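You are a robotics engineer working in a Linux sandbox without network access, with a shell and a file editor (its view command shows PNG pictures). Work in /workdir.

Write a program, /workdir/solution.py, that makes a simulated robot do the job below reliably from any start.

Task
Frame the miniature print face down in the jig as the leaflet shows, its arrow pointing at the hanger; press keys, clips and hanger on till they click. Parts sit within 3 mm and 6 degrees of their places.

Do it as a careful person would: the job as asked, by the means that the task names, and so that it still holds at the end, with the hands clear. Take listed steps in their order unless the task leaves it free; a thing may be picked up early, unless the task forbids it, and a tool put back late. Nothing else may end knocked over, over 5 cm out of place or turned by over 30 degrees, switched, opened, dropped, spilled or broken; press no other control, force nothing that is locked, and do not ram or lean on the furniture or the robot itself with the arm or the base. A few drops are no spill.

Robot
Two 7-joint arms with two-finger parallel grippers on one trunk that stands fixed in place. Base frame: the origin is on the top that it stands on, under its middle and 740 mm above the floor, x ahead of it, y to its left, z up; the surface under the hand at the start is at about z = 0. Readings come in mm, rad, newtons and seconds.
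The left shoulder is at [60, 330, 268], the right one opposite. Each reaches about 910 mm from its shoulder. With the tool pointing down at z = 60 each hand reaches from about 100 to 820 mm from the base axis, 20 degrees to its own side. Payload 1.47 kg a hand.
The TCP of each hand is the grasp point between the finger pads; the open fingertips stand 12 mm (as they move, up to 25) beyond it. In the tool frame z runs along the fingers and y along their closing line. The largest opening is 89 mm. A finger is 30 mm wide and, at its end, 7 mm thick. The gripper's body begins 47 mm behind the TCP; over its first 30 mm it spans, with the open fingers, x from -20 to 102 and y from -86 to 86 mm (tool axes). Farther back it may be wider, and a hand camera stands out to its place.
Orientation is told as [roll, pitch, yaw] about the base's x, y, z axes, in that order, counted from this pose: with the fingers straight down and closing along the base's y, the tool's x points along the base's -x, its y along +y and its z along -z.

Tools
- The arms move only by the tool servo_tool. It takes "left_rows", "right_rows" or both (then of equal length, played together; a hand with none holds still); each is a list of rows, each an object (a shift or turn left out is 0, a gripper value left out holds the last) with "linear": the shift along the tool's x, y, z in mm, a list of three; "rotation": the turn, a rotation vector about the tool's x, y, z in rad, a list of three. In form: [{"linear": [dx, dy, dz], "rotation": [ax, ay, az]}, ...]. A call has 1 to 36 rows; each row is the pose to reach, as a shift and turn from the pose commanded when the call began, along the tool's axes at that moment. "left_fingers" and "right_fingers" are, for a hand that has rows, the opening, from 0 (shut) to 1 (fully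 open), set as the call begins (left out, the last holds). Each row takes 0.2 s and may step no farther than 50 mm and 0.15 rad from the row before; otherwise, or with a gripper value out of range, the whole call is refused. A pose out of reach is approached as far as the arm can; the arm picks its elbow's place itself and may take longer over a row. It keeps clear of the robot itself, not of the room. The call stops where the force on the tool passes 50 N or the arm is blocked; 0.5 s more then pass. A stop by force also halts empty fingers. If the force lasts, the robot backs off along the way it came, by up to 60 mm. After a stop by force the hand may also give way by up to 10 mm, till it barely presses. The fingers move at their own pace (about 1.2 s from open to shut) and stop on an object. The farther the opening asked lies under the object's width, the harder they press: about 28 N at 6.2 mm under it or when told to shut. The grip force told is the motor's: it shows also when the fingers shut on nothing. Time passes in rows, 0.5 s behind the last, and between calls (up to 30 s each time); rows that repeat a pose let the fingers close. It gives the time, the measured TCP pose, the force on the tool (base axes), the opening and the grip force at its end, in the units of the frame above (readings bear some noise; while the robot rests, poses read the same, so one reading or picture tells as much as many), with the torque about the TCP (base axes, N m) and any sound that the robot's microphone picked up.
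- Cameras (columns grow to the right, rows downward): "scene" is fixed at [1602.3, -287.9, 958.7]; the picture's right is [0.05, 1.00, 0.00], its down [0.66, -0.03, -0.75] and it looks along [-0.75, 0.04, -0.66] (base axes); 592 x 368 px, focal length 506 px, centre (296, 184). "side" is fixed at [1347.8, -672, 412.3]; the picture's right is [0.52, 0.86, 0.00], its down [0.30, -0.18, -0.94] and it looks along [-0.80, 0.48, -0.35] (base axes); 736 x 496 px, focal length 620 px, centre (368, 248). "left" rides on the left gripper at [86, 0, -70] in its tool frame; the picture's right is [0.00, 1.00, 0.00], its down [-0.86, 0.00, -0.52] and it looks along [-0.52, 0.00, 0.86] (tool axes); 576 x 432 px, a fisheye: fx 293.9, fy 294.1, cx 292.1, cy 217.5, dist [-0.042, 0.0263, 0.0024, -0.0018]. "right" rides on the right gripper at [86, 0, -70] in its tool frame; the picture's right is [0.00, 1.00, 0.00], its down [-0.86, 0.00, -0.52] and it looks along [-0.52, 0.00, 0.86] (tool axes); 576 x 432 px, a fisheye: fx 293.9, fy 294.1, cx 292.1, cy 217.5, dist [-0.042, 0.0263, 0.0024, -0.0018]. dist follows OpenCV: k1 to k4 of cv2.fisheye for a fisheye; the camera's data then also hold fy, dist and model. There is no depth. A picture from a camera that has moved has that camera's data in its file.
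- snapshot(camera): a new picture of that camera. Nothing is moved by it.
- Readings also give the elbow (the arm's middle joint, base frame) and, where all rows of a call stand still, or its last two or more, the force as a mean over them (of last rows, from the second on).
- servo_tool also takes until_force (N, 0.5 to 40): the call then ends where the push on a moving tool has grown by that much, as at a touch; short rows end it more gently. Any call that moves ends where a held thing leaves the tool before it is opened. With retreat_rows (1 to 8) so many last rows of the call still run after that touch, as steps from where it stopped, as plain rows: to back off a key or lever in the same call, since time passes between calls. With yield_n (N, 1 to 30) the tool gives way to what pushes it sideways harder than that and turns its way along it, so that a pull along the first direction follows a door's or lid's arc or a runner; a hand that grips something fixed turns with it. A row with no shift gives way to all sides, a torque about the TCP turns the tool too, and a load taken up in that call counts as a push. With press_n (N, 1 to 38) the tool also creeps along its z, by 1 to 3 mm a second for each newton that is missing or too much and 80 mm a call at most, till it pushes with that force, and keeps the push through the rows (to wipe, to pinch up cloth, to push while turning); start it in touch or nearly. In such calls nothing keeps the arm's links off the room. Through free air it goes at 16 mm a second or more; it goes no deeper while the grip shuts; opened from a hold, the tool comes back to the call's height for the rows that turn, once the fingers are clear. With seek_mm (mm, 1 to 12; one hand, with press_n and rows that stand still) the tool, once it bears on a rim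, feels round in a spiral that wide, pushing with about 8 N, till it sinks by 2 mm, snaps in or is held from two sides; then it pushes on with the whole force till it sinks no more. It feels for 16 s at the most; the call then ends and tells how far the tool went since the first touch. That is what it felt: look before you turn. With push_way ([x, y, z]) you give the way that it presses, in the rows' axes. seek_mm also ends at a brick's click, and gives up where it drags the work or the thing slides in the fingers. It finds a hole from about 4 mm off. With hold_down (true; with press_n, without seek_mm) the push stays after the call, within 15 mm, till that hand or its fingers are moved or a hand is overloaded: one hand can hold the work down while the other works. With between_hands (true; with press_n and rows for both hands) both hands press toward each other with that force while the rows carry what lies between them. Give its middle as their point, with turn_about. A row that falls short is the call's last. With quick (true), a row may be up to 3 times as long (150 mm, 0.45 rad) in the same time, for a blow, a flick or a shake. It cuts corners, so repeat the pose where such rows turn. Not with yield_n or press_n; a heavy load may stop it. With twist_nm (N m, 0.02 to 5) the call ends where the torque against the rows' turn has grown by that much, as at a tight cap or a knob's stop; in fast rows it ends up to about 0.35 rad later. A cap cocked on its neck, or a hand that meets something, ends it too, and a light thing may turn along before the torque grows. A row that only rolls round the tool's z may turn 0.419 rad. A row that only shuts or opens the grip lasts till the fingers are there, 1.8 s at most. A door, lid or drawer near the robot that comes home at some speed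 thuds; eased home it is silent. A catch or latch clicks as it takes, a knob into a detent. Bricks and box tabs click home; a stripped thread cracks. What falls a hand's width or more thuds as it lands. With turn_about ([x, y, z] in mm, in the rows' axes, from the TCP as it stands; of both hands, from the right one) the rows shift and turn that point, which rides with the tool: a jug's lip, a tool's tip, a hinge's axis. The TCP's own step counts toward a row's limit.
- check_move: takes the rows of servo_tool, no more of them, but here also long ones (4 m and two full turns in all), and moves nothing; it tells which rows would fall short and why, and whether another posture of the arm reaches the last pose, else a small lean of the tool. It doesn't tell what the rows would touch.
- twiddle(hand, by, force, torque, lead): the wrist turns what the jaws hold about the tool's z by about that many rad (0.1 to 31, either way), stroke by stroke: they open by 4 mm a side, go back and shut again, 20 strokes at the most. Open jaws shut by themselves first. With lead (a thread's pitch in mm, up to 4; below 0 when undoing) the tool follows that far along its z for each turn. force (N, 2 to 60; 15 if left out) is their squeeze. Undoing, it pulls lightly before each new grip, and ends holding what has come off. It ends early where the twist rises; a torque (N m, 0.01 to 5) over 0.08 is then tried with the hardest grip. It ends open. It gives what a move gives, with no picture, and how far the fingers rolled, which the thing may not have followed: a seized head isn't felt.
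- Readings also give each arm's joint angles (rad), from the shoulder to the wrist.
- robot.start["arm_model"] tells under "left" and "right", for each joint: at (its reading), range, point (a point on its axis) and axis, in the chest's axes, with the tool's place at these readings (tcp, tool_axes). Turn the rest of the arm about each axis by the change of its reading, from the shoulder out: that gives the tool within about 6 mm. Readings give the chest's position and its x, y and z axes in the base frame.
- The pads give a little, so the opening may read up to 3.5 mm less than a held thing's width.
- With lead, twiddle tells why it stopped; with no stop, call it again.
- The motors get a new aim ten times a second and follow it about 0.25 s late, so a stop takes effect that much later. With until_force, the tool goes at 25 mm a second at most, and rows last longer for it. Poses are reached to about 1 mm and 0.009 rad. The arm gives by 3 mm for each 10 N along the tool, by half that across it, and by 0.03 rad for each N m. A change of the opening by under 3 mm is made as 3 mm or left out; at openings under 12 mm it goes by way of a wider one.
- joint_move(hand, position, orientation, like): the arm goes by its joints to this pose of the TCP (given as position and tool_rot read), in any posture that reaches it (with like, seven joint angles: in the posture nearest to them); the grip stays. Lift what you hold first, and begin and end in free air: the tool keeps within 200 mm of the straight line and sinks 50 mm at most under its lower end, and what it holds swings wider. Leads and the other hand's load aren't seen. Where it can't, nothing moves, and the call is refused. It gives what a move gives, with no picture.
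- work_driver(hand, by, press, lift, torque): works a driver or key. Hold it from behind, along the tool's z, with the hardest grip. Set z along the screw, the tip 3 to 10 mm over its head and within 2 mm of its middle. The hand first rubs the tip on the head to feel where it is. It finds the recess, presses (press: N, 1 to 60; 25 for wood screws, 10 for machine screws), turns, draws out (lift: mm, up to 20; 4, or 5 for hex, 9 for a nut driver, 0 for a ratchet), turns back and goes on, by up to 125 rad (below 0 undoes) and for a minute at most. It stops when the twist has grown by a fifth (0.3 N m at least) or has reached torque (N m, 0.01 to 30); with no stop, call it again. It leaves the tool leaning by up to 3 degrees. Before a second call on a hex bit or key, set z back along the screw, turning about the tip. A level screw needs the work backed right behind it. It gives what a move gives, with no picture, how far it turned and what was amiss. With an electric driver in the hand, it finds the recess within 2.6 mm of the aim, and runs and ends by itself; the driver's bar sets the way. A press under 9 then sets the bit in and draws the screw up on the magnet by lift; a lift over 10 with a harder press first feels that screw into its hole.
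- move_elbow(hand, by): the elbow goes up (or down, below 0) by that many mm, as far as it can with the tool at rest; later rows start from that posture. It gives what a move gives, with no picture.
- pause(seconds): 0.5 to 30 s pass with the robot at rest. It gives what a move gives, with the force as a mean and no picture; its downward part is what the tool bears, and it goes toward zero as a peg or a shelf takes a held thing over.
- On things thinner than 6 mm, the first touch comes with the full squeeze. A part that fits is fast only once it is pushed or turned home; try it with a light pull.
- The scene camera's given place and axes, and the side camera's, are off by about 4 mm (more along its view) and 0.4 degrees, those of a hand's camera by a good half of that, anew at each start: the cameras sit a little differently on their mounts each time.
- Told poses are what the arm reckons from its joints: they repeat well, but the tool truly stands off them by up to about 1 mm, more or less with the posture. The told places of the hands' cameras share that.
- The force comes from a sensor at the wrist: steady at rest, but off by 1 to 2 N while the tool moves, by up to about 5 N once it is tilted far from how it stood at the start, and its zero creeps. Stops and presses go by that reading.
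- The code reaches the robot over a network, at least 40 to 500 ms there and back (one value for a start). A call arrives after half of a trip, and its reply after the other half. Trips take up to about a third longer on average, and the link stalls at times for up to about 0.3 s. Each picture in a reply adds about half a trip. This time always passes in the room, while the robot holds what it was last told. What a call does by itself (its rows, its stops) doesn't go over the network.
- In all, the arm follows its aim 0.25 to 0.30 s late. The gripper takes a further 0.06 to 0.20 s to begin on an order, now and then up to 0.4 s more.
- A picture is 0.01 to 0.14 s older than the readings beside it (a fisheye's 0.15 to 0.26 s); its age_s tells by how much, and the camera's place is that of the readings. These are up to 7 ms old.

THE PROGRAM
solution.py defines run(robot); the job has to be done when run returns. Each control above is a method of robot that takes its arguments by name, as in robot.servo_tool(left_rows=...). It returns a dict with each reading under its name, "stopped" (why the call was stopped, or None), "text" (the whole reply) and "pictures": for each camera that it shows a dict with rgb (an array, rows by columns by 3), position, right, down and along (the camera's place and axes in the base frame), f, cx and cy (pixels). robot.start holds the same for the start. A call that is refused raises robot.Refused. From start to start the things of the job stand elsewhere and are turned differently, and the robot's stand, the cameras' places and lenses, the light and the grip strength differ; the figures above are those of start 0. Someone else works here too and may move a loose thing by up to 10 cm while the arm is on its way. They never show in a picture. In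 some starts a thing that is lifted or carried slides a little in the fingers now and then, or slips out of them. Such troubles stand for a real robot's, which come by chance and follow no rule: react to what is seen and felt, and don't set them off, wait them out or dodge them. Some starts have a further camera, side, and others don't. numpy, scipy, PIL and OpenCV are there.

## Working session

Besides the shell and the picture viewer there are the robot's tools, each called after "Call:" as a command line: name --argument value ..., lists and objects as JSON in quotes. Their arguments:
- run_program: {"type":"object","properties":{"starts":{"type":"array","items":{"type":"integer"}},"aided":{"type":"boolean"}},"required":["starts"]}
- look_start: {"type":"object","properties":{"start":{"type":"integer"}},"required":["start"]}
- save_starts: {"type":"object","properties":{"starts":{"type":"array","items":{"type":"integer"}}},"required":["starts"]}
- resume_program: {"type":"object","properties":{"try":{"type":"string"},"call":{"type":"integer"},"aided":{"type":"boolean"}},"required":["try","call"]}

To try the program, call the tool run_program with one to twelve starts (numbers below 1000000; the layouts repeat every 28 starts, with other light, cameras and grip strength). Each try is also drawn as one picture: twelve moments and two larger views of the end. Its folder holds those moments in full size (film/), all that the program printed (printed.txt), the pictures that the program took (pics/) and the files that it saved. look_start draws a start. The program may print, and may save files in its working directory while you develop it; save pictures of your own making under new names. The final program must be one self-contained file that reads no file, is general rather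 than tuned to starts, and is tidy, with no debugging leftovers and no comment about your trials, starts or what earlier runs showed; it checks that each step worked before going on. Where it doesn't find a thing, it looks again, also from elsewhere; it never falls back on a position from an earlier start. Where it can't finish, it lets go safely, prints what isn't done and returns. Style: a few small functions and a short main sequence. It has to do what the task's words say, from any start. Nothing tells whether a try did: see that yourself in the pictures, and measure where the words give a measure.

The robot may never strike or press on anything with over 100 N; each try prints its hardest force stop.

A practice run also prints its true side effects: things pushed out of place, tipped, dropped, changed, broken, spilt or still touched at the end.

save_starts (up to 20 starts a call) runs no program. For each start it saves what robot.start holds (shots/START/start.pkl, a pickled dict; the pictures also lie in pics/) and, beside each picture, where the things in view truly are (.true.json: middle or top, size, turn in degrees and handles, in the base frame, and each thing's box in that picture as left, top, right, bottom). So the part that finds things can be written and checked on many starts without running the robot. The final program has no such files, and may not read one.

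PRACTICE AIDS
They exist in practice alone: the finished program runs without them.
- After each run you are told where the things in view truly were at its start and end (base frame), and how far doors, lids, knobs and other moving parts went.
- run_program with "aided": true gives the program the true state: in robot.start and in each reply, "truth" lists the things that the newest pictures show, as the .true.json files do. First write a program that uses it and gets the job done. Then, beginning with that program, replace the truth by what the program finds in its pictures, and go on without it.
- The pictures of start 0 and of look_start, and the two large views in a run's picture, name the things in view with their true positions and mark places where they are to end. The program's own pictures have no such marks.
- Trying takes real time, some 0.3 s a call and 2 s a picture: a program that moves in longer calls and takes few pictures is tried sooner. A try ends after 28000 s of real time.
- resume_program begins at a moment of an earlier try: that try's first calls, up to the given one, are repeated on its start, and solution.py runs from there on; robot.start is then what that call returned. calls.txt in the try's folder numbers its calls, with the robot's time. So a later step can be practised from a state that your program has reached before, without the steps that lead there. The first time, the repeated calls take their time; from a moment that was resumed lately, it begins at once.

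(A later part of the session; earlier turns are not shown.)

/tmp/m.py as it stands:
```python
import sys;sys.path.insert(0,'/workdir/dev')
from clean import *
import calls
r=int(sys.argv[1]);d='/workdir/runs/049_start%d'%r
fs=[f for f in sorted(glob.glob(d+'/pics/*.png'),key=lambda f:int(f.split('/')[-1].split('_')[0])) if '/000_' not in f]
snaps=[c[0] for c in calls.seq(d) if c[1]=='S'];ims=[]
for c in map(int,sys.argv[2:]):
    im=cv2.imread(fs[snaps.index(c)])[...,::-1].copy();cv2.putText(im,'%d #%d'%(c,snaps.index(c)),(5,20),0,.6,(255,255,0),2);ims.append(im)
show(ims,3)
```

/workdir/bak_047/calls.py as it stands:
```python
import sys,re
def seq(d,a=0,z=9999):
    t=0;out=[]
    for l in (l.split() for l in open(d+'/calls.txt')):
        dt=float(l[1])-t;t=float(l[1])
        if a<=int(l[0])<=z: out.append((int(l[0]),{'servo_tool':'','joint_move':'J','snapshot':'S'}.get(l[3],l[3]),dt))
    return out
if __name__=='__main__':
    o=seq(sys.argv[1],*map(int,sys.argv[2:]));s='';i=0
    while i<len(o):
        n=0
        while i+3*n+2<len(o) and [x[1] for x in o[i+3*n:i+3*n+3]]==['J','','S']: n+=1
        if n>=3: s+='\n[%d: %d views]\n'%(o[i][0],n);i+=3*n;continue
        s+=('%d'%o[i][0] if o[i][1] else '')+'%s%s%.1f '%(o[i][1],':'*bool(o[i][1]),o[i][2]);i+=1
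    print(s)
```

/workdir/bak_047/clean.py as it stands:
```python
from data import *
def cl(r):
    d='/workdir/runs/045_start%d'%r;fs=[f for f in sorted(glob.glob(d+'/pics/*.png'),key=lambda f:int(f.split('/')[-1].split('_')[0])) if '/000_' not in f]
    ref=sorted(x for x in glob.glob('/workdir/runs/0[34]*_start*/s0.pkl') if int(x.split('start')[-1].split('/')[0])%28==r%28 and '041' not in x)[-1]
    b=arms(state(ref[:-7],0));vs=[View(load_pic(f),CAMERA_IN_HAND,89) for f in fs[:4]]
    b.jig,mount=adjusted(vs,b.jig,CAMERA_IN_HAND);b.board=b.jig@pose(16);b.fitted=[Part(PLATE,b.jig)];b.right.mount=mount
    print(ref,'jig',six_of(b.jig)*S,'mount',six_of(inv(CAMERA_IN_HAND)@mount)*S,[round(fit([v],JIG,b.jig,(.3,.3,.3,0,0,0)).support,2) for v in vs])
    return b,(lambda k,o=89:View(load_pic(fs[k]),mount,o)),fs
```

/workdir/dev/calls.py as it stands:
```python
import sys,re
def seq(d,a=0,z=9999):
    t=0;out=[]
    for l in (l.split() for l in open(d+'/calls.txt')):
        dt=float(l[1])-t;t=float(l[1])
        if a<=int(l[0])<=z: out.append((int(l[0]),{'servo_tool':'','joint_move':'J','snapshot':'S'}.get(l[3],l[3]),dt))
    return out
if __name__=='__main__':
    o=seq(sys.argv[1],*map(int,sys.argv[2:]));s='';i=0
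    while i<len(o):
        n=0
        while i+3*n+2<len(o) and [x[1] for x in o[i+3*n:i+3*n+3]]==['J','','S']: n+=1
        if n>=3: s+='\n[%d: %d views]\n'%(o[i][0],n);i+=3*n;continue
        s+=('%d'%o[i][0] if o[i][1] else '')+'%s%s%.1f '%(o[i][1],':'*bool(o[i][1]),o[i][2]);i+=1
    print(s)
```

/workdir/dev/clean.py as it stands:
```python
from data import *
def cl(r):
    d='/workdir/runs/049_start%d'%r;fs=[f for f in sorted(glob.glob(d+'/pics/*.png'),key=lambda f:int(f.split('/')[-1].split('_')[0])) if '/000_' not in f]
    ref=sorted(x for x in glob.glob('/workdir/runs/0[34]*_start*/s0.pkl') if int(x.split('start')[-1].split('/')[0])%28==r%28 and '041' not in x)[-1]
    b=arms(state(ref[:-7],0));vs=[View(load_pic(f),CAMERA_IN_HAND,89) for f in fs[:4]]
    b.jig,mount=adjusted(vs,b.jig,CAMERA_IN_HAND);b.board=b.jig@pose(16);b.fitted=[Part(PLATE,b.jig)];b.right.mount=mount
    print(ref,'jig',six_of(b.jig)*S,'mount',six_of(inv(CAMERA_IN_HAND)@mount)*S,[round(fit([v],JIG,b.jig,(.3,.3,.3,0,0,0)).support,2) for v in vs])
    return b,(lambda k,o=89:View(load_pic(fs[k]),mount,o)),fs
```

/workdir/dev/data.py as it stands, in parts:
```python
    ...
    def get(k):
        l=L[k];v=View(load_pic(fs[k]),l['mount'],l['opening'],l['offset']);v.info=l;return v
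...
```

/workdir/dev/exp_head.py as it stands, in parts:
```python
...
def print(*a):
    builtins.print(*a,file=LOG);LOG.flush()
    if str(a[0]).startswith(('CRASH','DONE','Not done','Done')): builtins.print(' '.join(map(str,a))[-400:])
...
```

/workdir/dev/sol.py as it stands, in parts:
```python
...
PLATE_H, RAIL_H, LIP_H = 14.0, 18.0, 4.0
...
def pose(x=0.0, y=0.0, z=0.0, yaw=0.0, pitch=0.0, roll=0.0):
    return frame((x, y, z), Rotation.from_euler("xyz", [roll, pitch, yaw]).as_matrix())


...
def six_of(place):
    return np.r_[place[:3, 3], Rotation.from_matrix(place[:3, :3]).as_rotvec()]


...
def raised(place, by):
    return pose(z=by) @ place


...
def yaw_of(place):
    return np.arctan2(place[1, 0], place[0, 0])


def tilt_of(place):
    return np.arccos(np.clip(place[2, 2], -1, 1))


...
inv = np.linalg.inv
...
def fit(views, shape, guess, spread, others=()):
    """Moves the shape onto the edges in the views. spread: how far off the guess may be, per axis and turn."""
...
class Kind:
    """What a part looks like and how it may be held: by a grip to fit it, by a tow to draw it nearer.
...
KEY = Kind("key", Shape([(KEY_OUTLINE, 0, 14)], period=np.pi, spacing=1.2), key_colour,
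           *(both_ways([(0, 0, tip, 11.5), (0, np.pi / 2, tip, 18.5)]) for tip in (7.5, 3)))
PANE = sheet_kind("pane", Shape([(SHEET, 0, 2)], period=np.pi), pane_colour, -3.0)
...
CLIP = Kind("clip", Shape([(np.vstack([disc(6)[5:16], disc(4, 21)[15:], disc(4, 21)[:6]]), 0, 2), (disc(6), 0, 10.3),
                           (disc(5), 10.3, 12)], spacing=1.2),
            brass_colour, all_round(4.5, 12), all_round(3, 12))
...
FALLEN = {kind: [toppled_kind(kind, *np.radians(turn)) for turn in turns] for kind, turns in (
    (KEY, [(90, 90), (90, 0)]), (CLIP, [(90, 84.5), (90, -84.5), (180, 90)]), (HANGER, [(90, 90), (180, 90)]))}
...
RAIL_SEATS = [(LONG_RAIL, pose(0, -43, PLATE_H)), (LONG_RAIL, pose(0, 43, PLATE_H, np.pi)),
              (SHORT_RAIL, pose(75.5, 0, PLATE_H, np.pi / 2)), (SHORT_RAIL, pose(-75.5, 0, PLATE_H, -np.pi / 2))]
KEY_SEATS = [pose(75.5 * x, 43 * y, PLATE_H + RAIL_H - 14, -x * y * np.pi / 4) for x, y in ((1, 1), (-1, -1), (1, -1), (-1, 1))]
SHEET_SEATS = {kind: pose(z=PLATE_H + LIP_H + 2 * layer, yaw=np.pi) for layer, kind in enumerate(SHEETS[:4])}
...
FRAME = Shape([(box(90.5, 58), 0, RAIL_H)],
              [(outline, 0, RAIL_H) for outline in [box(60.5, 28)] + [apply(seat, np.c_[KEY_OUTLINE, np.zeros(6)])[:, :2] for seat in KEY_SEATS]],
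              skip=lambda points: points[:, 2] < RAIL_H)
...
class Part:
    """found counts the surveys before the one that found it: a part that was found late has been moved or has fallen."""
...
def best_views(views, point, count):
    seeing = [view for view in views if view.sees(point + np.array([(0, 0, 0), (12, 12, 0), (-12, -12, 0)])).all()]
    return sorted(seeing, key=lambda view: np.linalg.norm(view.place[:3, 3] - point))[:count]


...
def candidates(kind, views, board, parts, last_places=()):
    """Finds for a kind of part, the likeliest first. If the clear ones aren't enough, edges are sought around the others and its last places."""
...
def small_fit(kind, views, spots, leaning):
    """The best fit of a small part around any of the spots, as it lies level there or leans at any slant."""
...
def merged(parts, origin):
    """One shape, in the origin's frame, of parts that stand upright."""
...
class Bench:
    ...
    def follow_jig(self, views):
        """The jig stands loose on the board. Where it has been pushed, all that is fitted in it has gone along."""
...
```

```bash
cd /workdir/dev; sed -n 140,339p p6_parts.py
```

```text
def tints(view, board):
    """Brightness, redness and yellowness of each pixel, measured against the board's own colour, and its glare."""
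    logs = np.log(cv2.GaussianBlur(view.rgb, (0, 0), 0.7) + 8)
    points = ground(pose(), BOARD_HALF, 0, 5.0).reshape(-1, 3)
    points = apply(board, points[(abs(points[:, 0] - JIG_ON_BOARD) > 115) | (abs(points[:, 1]) > 85)])
    seen = read(logs, view.project(points[view.sees(points)]))
    red, green, blue = np.moveaxis(logs - (np.median(seen, 0) if len(seen) else 0), -1, 0)
    return np.float32([(red + green + blue) / 3, red - green, green - blue, ramp(view.rgb[..., :2].min(2), 238, 250)])


def best_views(views, point, count):
    seeing = [view for view in views if view.sees(point + np.array([(0, 0, 0), (12, 12, 0), (-12, -12, 0)])).all()]
    return sorted(seeing, key=lambda view: np.linalg.norm(view.place[:3, 3] - point))[:count]


def on_board(points, board, margin=0.0):
    return (abs(apply(inv(board), points)[..., :2]) < np.subtract(BOARD_HALF, margin)).all(-1)


def heights(points, board, parts):
    """Height of the table, the board or the topmost part at each point."""
    top = BOARD_Z * on_board(points, board)
    for part in parts:
        local = apply(inv(part.place), points)
        top = np.maximum(top, points[..., 2] - local[..., 2] + part.kind.shape.span(local)[1])
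    return top


def colour_finds(kind, views, board, parts):
    """Places on and around the board that look like the kind of part, other than those of small parts that are known."""
    points = ground(board, np.add(BOARD_HALF, 50), BOARD_Z, 1.0 if kind.shape.radius < 30 else 2.0)
    if kind in FALLEN:
        points[..., 2] = cv2.medianBlur(np.float32(heights(points, board, [part for part in parts if part.kind.family not in FALLEN])), 5)
    levels = (8,) if kind in SHEETS else (2, 16) if kind in RAILS else (2, 12) if kind is KEY else (0.55 * kind.shape.height,)
    evidence = top_view(views, [kind.colour(*tints(view, board)) for view in views], points, levels)
    if kind is PRINT:
        evidence *= on_board(points, board, 6)
    if kind in FALLEN:
        known = heights(points, board, [part for part in parts if part.kind.colour is kind.colour]) > BOARD_Z
        evidence *= 1 - cv2.dilate(np.uint8(known), np.ones((7, 7)))
    for score, place in matches(evidence, points, kind.shape, 5, KIT[kind] + (25 if kind in FALLEN else 5)):
        best = settle(kind, best_views(views, place[:3, 3], 4), place) if score > 0.15 else Fit(place)
        if best.support > 0.1:
            yield Part(kind, best.place, score * best.support * (1 if best.support > 0.55 else 0.5), best.support)


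def settle(kind, views, place):
    """Fits a part that was found by its colour, either way round and at whatever height and slant it lies."""
    turn = 7 / kind.shape.radius
    guesses = [(pose(z=5), (5, 5, 7, 0, 0, turn))] if kind in SHEETS else [(pose(), (5, 5, 1, 0, 0, turn))]
    if kind in RAILS + SHEETS:
        guesses += [(pose(z=7, roll=roll, pitch=pitch), (5, 5, 6, 0.12, 0.07, turn))
                    for roll, pitch in ((0, 0), (0.2, 0), (-0.2, 0), (0, 0.12), (0, -0.12))]
    if kind in RAILS:
        guesses += [(guess @ pose(y=7, yaw=np.pi), spread) for guess, spread in guesses]
    fits = [fit(views, kind.shape, place @ guess, spread) for guess, spread in guesses]
    best = max(fits, key=lambda found: found.support - 0.03 * (tilt_of(found.place) > 1e-3))
    return Fit(levelled(best.place), best.support)


def levelled(place):
    """The pose made exact, if it is about flat on the board or on the blocks that the sheets start on."""
    for level in (BOARD_Z, BOARD_Z + BLOCK.shape.height):
        if tilt_of(place) < 0.025 and abs(place[2, 3] - level) < 1.6:
            return pose(*place[:2, 3], level, yaw_of(place))
    return place


def resting(kind, level, board, parts):
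    """The pose in which a large part, let down at this place, comes to rest on what lies under it."""
    points = footprint(Part(kind, pose()), 3.0)
    under = heights(apply(level, points), board, parts)
    z, along, across = linprog((1, 0, 0), -np.c_[np.ones(len(points)), points[:, :2]], -under, bounds=(None, None)).x
    return raised(level, z) @ pose(pitch=-np.arctan(along), roll=np.arctan(across))


def resting_fits(kind, views, around, shifts, board, parts):
    """Fits of a large part that start from where it would come to rest, at these shifts and turns from a place."""
    nearby = best_views(views, pose(*around[:2, 3], 20)[:3, 3], 4)
    seeds = [resting(kind, pose(*around[:2, 3], yaw=yaw_of(around)) @ pose(x, y, yaw=turn), board, parts) for x, y, turn in shifts if nearby]
    return narrowed(nearby, kind.shape, seeds, (7, 6, 4, 0.1, 0.06, 7 / kind.shape.radius),
                    lambda place: not any(mistaken(Part(kind, place), other) for other in parts))


def candidates(kind, views, board, parts, last_places=()):
    """Finds for a kind of part, the likeliest first. If the clear ones aren't enough, edges are sought around the others and its last places."""
    finds = sorted(colour_finds(kind, views, board, parts), key=lambda part: -part.score)
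    if kind in RAILS + SHEETS:
        yield from (part for part in finds if part.support > 0.8)
        finds = [part for part in finds if part.support <= 0.8]
        searches = [(last, TRIALS[:140, :3] * (40, 35, 0.5)) for last in last_places]
        searches += [(part.place, TRIALS[:24, :3] * (16, 14, 0.15)) for part in finds if last_places and not any(mistaken(part, other) for other in parts)]
        finds += [Part(kind, levelled(found.place), found.support - (0.28 if kind in RAILS else 0.45), found.support)
                  for around, shifts in searches for found in resting_fits(kind, views, around, shifts, board, parts)]
    yield from sorted(finds, key=lambda part: -part.score)[:10]


def colour_share(kind, place, views, board):
    """How much of the part, if it is there, shows its own colour."""
    points = footprint(Part(kind, pose()), 1.5)
    points[:, 2] = np.mean(kind.shape.span(points), 0)
    return np.mean([read(kind.colour(*tints(view, board)), view.project(apply(place, points))).mean() for view in views])


def small_fit(kind, views, spots, leaning):
    """The best fit of a small part around any of the spots, as it lies level there or leans at any slant."""
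    shape = kind.shape
    centred = pose(*-(shape.low + shape.high) / 2)
    if leaning:
        seeds = [pose(*spots[-1] + (0, 0, 4 + 4 * z), shape.period * yaw / 2, 0.55 * pitch, 0.55 * roll) @ raised(centred, -shape.height / 2)
                 for yaw, pitch, roll, z in TRIALS[1:41, :4]]
        return max(narrowed(views, shape, seeds, (6, 6, 6, 0.25, 0.25, 0.25)), key=lambda found: found.support)
    rough = max((fit(views, shape, pose(*spot, yaw) @ centred, (7, 7, 1, 0, 0, 0.25))
                 for spot, yaw in product(spots, np.arange(0, shape.period, 0.45))), key=lambda found: found.support)
    fine = fit(views, shape, rough.place, (2, 2, 3, 0.2, 0.2, 0.1))
    return fine if fine.support > rough.support + 0.08 else rough


def examine(arm, part, board, parts):
    """Looks closely, from three sides, at what may be a small part. Returns it as it stands, lies or leans."""
    middle = footprint(part).mean(0)
    views = views_of(arm, [(middle, yaw) for yaw in np.arange(3) * 2 * np.pi / 3], 165, 0.45)
    levels = np.unique(np.round(np.percentile(heights(middle + np.c_[disc(9), np.zeros(20)], board, parts), (10, 90), method="nearest")))
    best = Part(part.kind, part.place)
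    for leaning in (False, True):
        for kind in [part.kind] + FALLEN[part.kind] if views and best.score < 0.78 else ():
            found = small_fit(kind, views, [np.r_[middle[:2], level] for level in levels], leaning)
            score = (found.support - 0.06 * leaning) * ramp(colour_share(kind, found.place, views, board), 0.1, 0.65)
            best = max(best, Part(kind, found.place, score, found.support), key=lambda part: part.score)
    print('  examine', len(views), middle, levels, best.kind.name, '%.2f/%.2f' % (best.score, best.support), best.place[:3, 3], 'tilt %.2f' % tilt_of(best.place))
    return best


def footprint(part, cell=2.0):
    shape = part.kind.shape
    points = ground(pose(), (shape.radius,) * 2, 0, cell).reshape(-1, 3)
    return apply(part.place, points[np.isfinite(shape.span(points)[1])])


def overlap(first, second):
    """Share of the first part's footprint that lies over or under the second."""
    return np.isfinite(second.kind.shape.span(apply(inv(second.place), footprint(first)))[1]).mean()


def rests_on(upper, lower):
    points = footprint(upper)
    local = apply(inv(lower.place), points)
    top = lower.kind.shape.span(local)[1]
    return np.isfinite(top).any() and np.median((local[:, 2] - top)[np.isfinite(top)]) > -0.5 * lower.kind.shape.height - 1


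def mistaken(part, other):
    """Whether a find is just another look at a part that is known already."""
    return overlap(part, other) > 0.3 and not (rests_on(part, other) and part.place[2, 3] > other.place[2, 3] + 5)


def merged(parts, origin):
    """One shape, in the origin's frame, of parts that stand upright."""
    prisms, edges = [], []
    for part in parts:
        link, shape = inv(origin) @ part.place, part.kind.shape
        prisms += [(apply(link, np.c_[outline, 0 * outline[:, 0]])[:, :2], low + link[2, 3], high + link[2, 3])
                   for outline, low, high in shape.prisms]
        edges.append(shape.moved_edges(link))
    shape = Shape(prisms, spacing=100)
    shape.edges = np.vstack(edges)
    return shape


def log_colours(view, place, points):
    return np.log(read(view.rgb, view.project(apply(place, points))) + 8)


def shows_picture(view, place):
    """Whether the print lies with its picture up: the picture's ground is teal, the back is white with a blue arrow."""
    colours = log_colours(view, place, ground(pose(), (45, 18), 2, 2.0))
    return np.mean((colours[..., 1] - colours[..., 0] > 0.3) & (colours[..., 2] - colours[..., 1] < 0.3)) > 0.12


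def shows_key(views, seat, board):
    """Whether a key lies in this pocket. Only its colour tells, as the pocket has the same edges."""
    top = footprint(Part(KEY, raised(seat, KEY.shape.height)), 1.0)
    return np.median([read(key_colour(*tints(view, board)), view.project(top)).mean() for view in views] or [0]) > 0.42


def top_end(kind, view, place):
    """The pose of the print or the backing with x toward the arrow's head or the hanger's pins; None if these don't show."""
    def mark(way):
        if kind is PRINT:
            colours = log_colours(view, way, np.vstack([ground(pose(25, y), (20, 2), 2, 1.0) for y in (9, -9)]))
            return np.mean(colours[..., 2] - colours[..., 0] > 0.3)
        patches = [log_colours(view, way, ground(pose(*pin), (5, 5), 8, 0.4)).reshape(-1, 3) for pin in HANGER_PINS]
        return np.mean([np.percentile(np.linalg.norm(patch - np.median(patch, 0), axis=1), 95) for patch in patches])

    ways = sorted(((mark(way), way) for way in (place, place @ pose(yaw=np.pi))), key=lambda pair: pair[0])
    print('  top end', kind.name, ways[0][0], ways[1][0])
    clear = not shows_picture(view, place) if kind is PRINT else ways[1][0] > 0.35
    return ways[1][1] if clear and ways[1][0] > 1.5 * ways[0][0] + 0.03 else None
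```

```bash
cd /workdir/dev; python3 /tmp/m.py 1032 396 400 403 506 515 524 && cp /tmp/a.png /tmp/b.png; python3 /tmp/m.py 1031 601 629 685 750 861 972 1250 1255 1310
```

```text
(no output)
```

View /tmp/b.png

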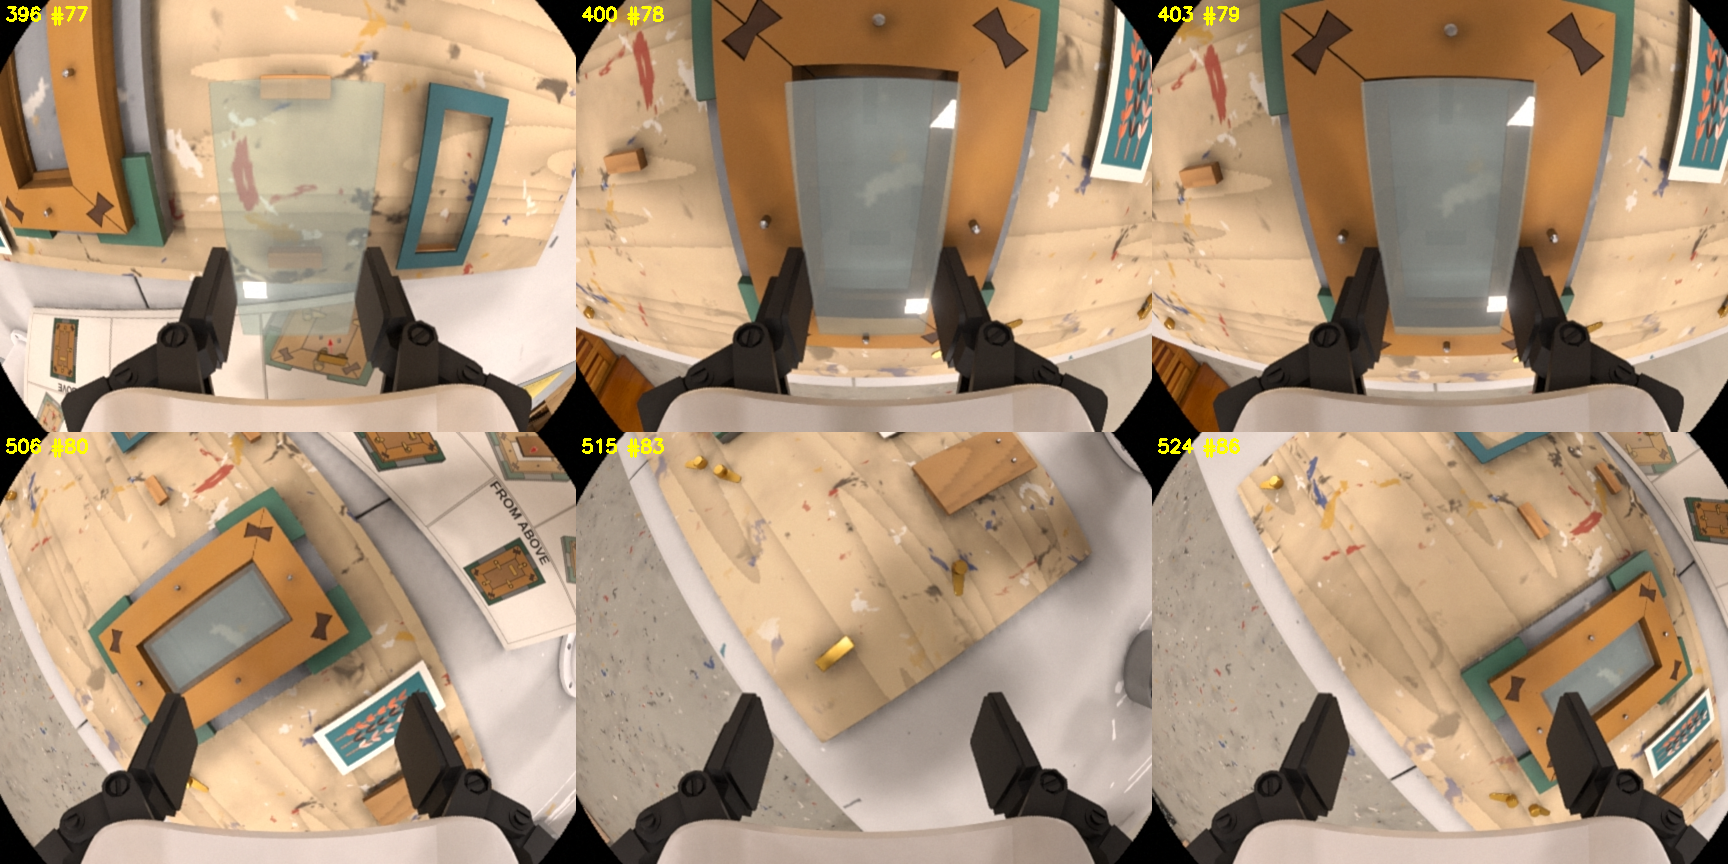

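View /tmp/a.png

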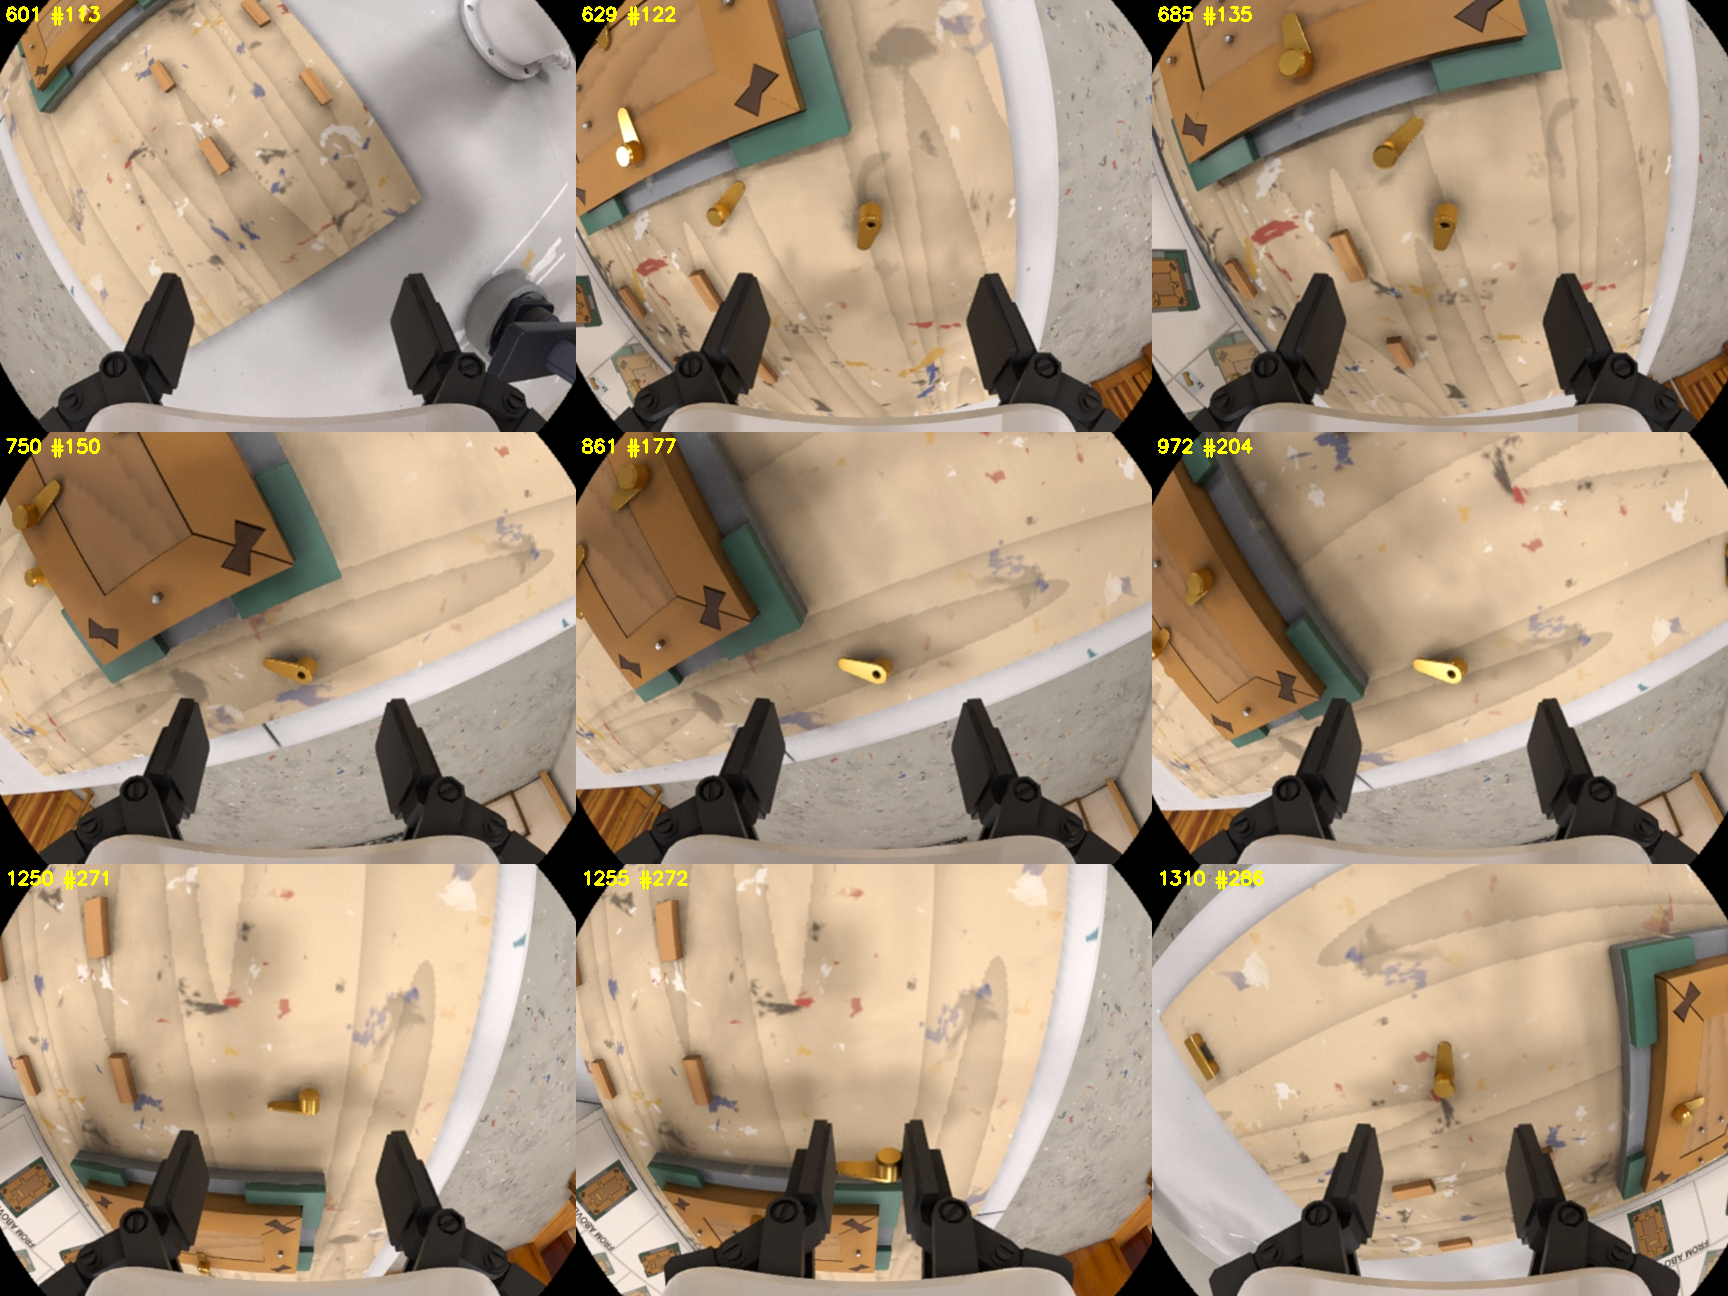

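```bash
cd /workdir/dev; cat > /tmp/t3.py <<'E'
import sys;sys.path.insert(0,'/workdir/dev')
from clean import *
import calls,sol
r=1031;b,get,fs=cl(r);snaps=[c[0] for c in calls.seq('/workdir/runs/049_start%d'%r) if c[1]=='S']
for last in map(int,sys.argv[1:]):
    k=snaps.index(last);vs=[get(i) for i in (k-2,k-1,k)]
    v=vs[0].place;p=v[:3,3]+v[:3,2]*165
    out=[]
    for leaning in (False,True):
        for j,kind in enumerate([CLIP]+FALLEN[CLIP]):
            f=small_fit(kind,vs,[np.r_[p[:2],9]],leaning)
            out.append('%d%s %.2f t%.2f'%(j,'L'*leaning,f.support,tilt_of(f.place)))
            if j==3: out.append(str(six_of(inv(pose(yaw=yaw_of(f.place)))@f.place)[2:5]))
    print(last,p,' | '.join(out),flush=True)
E
(timeout 100 python3 /tmp/t3.py 633 745 856 1245 > /tmp/o1.txt 2>&1 &) ; cat > /tmp/t4.py <<'E'
import sys;sys.path.insert(0,'/workdir/dev')
from clean import *
import calls,sol
r=1032;b,get,fs=cl(r);snaps=[c[0] for c in calls.seq('/workdir/runs/049_start%d'%r) if c[1]=='S']
guide=merged([Part(Kind("frame", FRAME, None), raised(b.jig, PLATE_H))], b.jig)
for c in (293,299,336,348,400,403):
    v=get(snaps.index(c),55 if c>399 else 12);f=fit([v],guide,b.jig,(2.5,2.5,.5,0,0,.012));f=fit([v],guide,f.place,(2.5,2.5,.5,0,0,.012));print(c,f.support,six_of(inv(b.jig)@f.place)*S)
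b.fitted+=[Part(k,b.jig@s) for k,s in RAIL_SEATS]+[Part(KEY,b.jig@s) for s in KEY_SEATS];b.loose=[]
for c in (506,541):
    k=snaps.index(c);vs=[get(i) for i in range(k,k+10)]
    b.follow_jig(best_views(vs,b.jig[:3,3],4))
    for f in candidates(PANE,vs,b.board,b.fitted,[b.jig@SHEET_SEATS[PANE]]):
        print(c,f.score,f.support,six_of(inv(b.jig@SHEET_SEATS[PANE])@f.place)*S,tilt_of(f.place));break
E
timeout 100 python3 /tmp/t4.py; sleep 5; cat /tmp/o1.txt
```

```text
/workdir/runs/036_start51/s0.pkl jig [ 531.21 -261.02    9.     -0.     -0.     44.93] mount [ 0.35 -3.2  -1.4   0.15 -0.11 -0.07] [np.float32(0.95), np.float32(0.81), np.float32(0.94), np.float32(0.89)]
633 [ 696.71 -281.51    8.83] 0 0.48 t0.06 | 1 0.37 t0.00 | 2 0.44 t0.21 | 3 0.40 t0.00 | [ 9.7 -0.  -0. ] | 0L 0.55 t0.52 | 1L 0.47 t0.94 | 2L 0.50 t0.98 | 3L 0.84 t0.47 | [ 6.85 -0.47 -0.06]
745 [ 621.25 -134.27    8.88] 0 0.39 t0.00 | 1 0.31 t0.00 | 2 0.32 t0.00 | 3 0.77 t0.41 | [ 6.66 -0.4  -0.05] | 0L 0.49 t0.42 | 1L 0.44 t0.88 | 2L 0.43 t0.90 | 3L 0.81 t0.47 | [ 6.9  -0.47 -0.06]
856 [579.02 -92.24   8.86] 0 0.36 t0.00 | 1 0.32 t0.00 | 2 0.32 t0.00 | 3 0.40 t0.00 | [ 9.97 -0.    0.  ] | 0L 0.50 t0.44 | 1L 0.41 t0.88 | 2L 0.49 t1.05 | 3L 0.82 t0.47 | [ 6.88 -0.46  0.06]
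```

```bash
cd /workdir/dev; cat /tmp/o1.txt | tail -1; python3 calls.py /workdir/runs/049_start1029 0 1922 | cut -c1-420; sed -i 's#glob.glob(./workdir/runs/0\[34\]\*_start\*/s0.pkl.)#glob.glob("/workdir/runs/0[234]*_start*/s0.pkl")#' clean.py; timeout 100 python3 /tmp/t4.py
```

```text
856 [579.02 -92.24   8.86] 0 0.36 t0.00 | 1 0.32 t0.00 | 2 0.32 t0.00 | 3 0.40 t0.00 | [ 9.97 -0.    0.  ] | 0L 0.50 t0.44 | 1L 0.41 t0.88 | 2L 0.49 t1.05 | 3L 0.82 t0.47 | [ 6.88 -0.46  0.06]
1J:5.5 1.2 3J:6.9 1.2 2.2 0.8 2.1 1.0 3.6 
[10: 6 views]
1.4 
[29: 10 views]
59J:34.0 1.2 1.6 62S:0.1 1.7 1.8 2.0 1.8 67S:0.1 0.9 69J:2.0 1.3 71S:0.0 1.0 1.2 74S:0.0 0.9 1.3 77S:0.0 1.0 1.1 80S:0.1 0.9 1.2 83S:0.1 0.9 1.6 1.0 1.9 1.0 1.6 1.0 2.2 92S:0.1 93J:3.6 1.2 1.4 96S:0.1 1.7 1.8 1.8 1.8 101S:0.0 1.0 103J:2.4 1.4 2.4 1.6 1.0 0.8 109J:1.3 1.2 2.2 112S:0.1 1.7 1.8 1.8 1.8 117S:0.1 0.9 119J:2.2 1.2 121S:0.0 1.0 1.2 124S:0.1 0.9 1.2 127S:0.1 1.0 1.2 130S:0.0 1.0 1.6 1.0 2.0 1.0 1.4 1.0 2.2 1
[205: 11 views]
1.3 239J:2.2 1.2 241S:0.1 0.9 243J:4.1 1.2 245S:0.1 3.2 247J:2.2 1.4 249S:0.1 0.9 251J:3.3 1.2 253S:0.0 0.9 255J:5.6 1.2 257S:0.1 14.1 259J:3.0 1.2 261S:0.1 0.8 263J:3.4 1.2 265S:0.1 0.8 267J:5.7 1.2 269S:0.1 2.3 271J:3.4 1.2 273S:0.0 0.9 275J:3.3 1.2 277S:0.0 0.9 279J:5.6 1.2 281S:0.1 3.9 283J:6.1 1.2 2.2 286S:0.1 1.6 1.8 2.0 1.8 291S:0.1 0.9 293J:3.7 1.2 295S:0.1 0.9 1.3 298S:0.0 1.7 2.0 1.8 17.4 2.0 1.8 1.4 0.8 30
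[353: 11 views]
1.1 387J:2.2 1.2 389S:0.1 0.9 391J:4.1 1.3 393S:0.0 12.6 395J:2.3 1.4 397S:0.0 1.3 399J:2.3 1.4 401S:0.1 1.2 403J:3.7 1.4 405S:0.1 6.1 407J:2.0 1.2 409S:0.1 0.8 411J:3.3 1.2 413S:0.1 0.9 415J:5.6 1.2 417S:0.1 10.2 419J:3.4 1.3 2.2 422S:0.0 1.7 1.8 1.8 1.8 427S:0.1 0.9 429J:1.8 2.2 2.4 1.6 1.0 3.0 0.9 
[436: 11 views]
0.9 470J:3.3 1.2 472S:0.1 0.8 474J:5.7 1.2 476S:0.1 12.8 478J:4.0 1.4 480S:0.1 1.2 482J:2.3 1.2 484S:0.0 0.9 486J:4.2 1.2 488S:0.0 14.0 490J:3.1 2.2 492S:0.1 0.9 494J:3.3 1.2 496S:0.1 0.8 498J:5.7 1.2 500S:0.1 8.6 502J:1.8 1.2 2.2 505S:0.0 1.7 1.8 1.8 1.8 510S:0.1 0.8 0.8 1.2 514J:1.2 1.4 2.5 1.4 1.2 3.0 1.2 0.8 
[522: 11 views]
1.3 556J:2.3 1.4 558S:0.1 1.1 560J:3.9 1.4 562S:0.1 5.1 564J:1.8 1.2 566S:0.1 0.8 568J:3.3 1.2 570S:0.1 0.8 572J:5.7 1.2 574S:0.0 3.6 576J:1.6 1.2 2.2 579S:0.1 1.6 1.9 2.0 1.8 584S:0.0 0.9 0.8 1.2 588J:1.0 1.4 2.5 1.6 1.0 3.0 1.2 0.8 
[596: 11 views]
1.2 630J:2.4 1.4 632S:0.1 1.1 634J:3.8 1.4 636S:0.0 3.6 638J:2.6 1.4 640S:0.1 1.0 642J:2.3 1.2 644S:0.0 1.0 646J:4.1 1.2 648S:0.0 14.7 650J:2.7 1.2 652S:0.0 0.9 654J:3.4 1.2 656S:0.1 0.8 658J:5.7 1.2 660S:0.1 8.7 662J:1.7 1.3 2.4 665S:0.0 1.7 1.8 1.8 1.8 670S:0.1 0.8 0.8 1.2 674J:1.1 1.4 2.4 1.4 1.0 3.0 1.2 0.8 
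[682: 11 views]
1.1 716J:2.3 1.2 718S:0.0 1.7 720J:4.2 1.2 722S:0.0 12.4 724J:2.8 2.2 726S:0.1 0.8 728J:3.4 1.1 730S:0.1 0.9 732J:5.6 1.2 734S:0.1 13.4 736J:2.9 1.2 738S:0.0 0.9 740J:3.5 1.2 742S:0.0 0.9 744J:5.7 1.2 746S:0.1 9.7 748J:1.7 1.2 2.2 751S:0.1 1.7 1.8 2.0 1.8 756S:0.0 0.9 0.8 1.2 760J:1.2 1.4 2.4 1.6 1.0 3.0 1.2 0.9 
[768: 11 views]
0.9 802J:3.3 1.2 804S:0.1 0.9 806J:5.7 1.2 808S:0.1 8.9 810J:1.8 1.1 2.3 813S:0.0 1.7 1.8 2.2 1.8 818S:0.1 1.2 820J:2.6 1.6 2.7 1.7 1.0 3.0 0.8 
[827: 11 views]
0.9 861J:3.3 1.2 863S:0.1 0.8 865J:6.5 1.2 867S:0.0 13.2 869J:2.8 1.2 871S:0.1 0.9 873J:3.4 1.2 875S:0.1 0.8 877J:5.8 1.2 879S:0.0 3.6 881J:7.2 1.2 2.2 884S:0.1 1.6 1.8 2.2 1.8 889S:0.1 0.9 891J:2.5 1.2 893S:0.1 1.0 1.1 896S:0.1 1.7 2.0 1.8 1.6 0.8 902J:1.8 1.2 2.2 905S:0.1 1.7 1.8 2.0 1.8 910S:0.0 0.9 912J:1.9 1.2 914S:0.0 1.0 1.2 917S:0.1 0.9 1.2 920S:0.1 1.5 2.0 1.8 17.4 2.0 1.8 1.4 0.8 929J:1.1 1.1 0.9 2.0 2.2 2.
[982: 11 views]
0.8 1016J:3.5 1.2 1018S:0.0 0.9 1020J:5.7 1.2 1022S:0.1 9.2 1024J:3.3 1.2 1026S:0.1 0.8 1028J:3.5 1.2 1030S:0.0 0.9 1032J:5.7 1.2 1034S:0.1 8.8 1036J:3.1 1.2 1038S:0.1 0.9 1040J:3.5 1.2 1042S:0.1 0.8 1044J:5.8 1.2 1046S:0.0 8.5 1048J:4.1 1.2 1050S:0.1 0.8 1052J:3.2 1.2 1054S:0.0 0.9 1056J:5.7 1.2 1058S:0.0 9.0 1060J:3.0 1.2 1062S:0.1 0.9 1064J:3.2 1.2 1066S:0.0 0.9 1068J:5.7 1.2 1070S:0.1 8.7 1072J:3.2 1.2 1074S:0.1 
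[1113: 11 views]
0.8 1147J:4.3 1.2 1149S:0.0 0.9 1151J:5.7 1.2 1153S:0.1 9.6 1155J:4.1 1.2 1157S:0.1 0.8 1159J:3.2 1.2 1161S:0.0 0.9 1163J:5.7 1.2 1165S:0.0 8.8 1167J:2.4 1.2 1169S:0.0 0.9 1171J:3.4 1.2 1173S:0.1 0.9 1175J:5.7 1.2 1177S:0.0 9.6 1179J:3.2 1.2 2.2 1182S:0.0 1.7 1.8 2.1 1.8 1187S:0.1 1.0 1189J:1.3 1.4 2.3 1.4 1.0 3.1 0.8 
[1196: 11 views]
0.9 1230J:3.3 1.2 1232S:0.1 0.8 1234J:5.7 1.2 1236S:0.0 13.1 1238J:4.1 1.4 1240S:0.0 1.2 1242J:2.2 1.2 1244S:0.1 0.9 1246J:4.2 1.2 1248S:0.0 15.1 1250J:3.3 2.0 1252S:0.0 0.9 1254J:3.4 1.2 1256S:0.0 0.9 1258J:5.7 1.2 1260S:0.1 3.6 1262J:6.4 1.2 1.8 1265S:0.1 1.7 1.8 2.0 1.8 1270S:0.0 1.3 1272J:3.6 1273J:3.7 1.6 2.8 1.6 1.0 3.0 0.8 
[1280: 11 views]
1.3 1314J:2.3 1.5 1316S:0.0 1.2 1318J:3.7 1.4 1320S:0.1 5.7 1322J:2.3 1.2 1324S:0.1 0.9 1326J:3.4 1.2 1328S:0.0 0.9 1330J:5.7 1.2 1332S:0.0 9.0 1334J:2.1 1.2 1.8 1337S:0.1 1.7 1.8 2.0 1.8 1342S:0.0 0.9 0.8 1.2 1346J:1.0 1.4 2.3 1.6 1.0 2.8 1.2 0.9 
[1354: 10 views]
1384J:33.3 1.2 2.0 1387S:0.0 1.7 1.8 2.0 1.8 1392S:0.1 1.3 1394J:2.1 1.7 2.8 1.6 1.8 2.8 0.8 
[1401: 11 views]
1.3 1435J:2.3 1.4 1437S:0.1 1.2 1439J:3.7 1.5 1441S:0.0 5.7 1443J:2.3 1.2 1445S:0.1 0.9 1447J:3.4 1.2 1449S:0.1 0.8 1451J:5.7 1.2 1453S:0.1 4.1 1455J:2.5 1.2 1.6 1458S:0.1 1.7 1.8 1.9 1.8 1463S:0.0 1.0 1465J:1.4 1.2 1467S:0.1 1.1 1.2 1470S:0.0 1.0 1.2 1473S:0.1 1.0 1.2 1476S:0.0 1.0 1.6 1.0 1.9 1.0 1.4 1.0 2.2 1485S:0.1 1486J:1.4 1.2 2.2 1489S:0.1 1.6 1.8 2.2 1.8 1494S:0.1 0.9 1496J:1.5 1.2 1498S:0.1 1.0 1.2 1501S:0.
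/workdir/runs/037_start52/s0.pkl jig [ 531.77 -260.96    9.     -0.     -0.     44.95] mount [-1.42  1.7  -1.93  0.02 -0.    0.04] [np.float32(0.96), np.float32(0.93), np.float32(0.93), np.float32(0.84)]
293 0.8942355 [ 0.64  0.41  0.57  0.    0.   -0.05]
299 0.855126 [ 0.59  0.17  0.86  0.    0.   -0.04]
336 0.8954545 [-4.17 -0.95  0.54 -0.    0.   -1.4 ]
348 0.77650285 [-3.73 -0.63  0.7  -0.    0.   -1.38]
400 0.84754735 [-3.84 -0.8   0.91 -0.    0.   -1.32]
403 0.8673302 [-4.02 -0.81  0.98 -0.    0.   -1.29]
  jig 0.79577136 [-3.65 -1.46 -1.34]
506 0.4492523 0.8992523 [ 0.4  -1.19  4.02  9.74 -0.73  0.37] 0.1704568849616054
  jig 0.71050066 [ 0.05  0.12 -0.06]
541 0.36471003 0.81471 [-0.32 -0.04 12.82  0.16 -0.27  0.1 ] 0.005490397992191127
```

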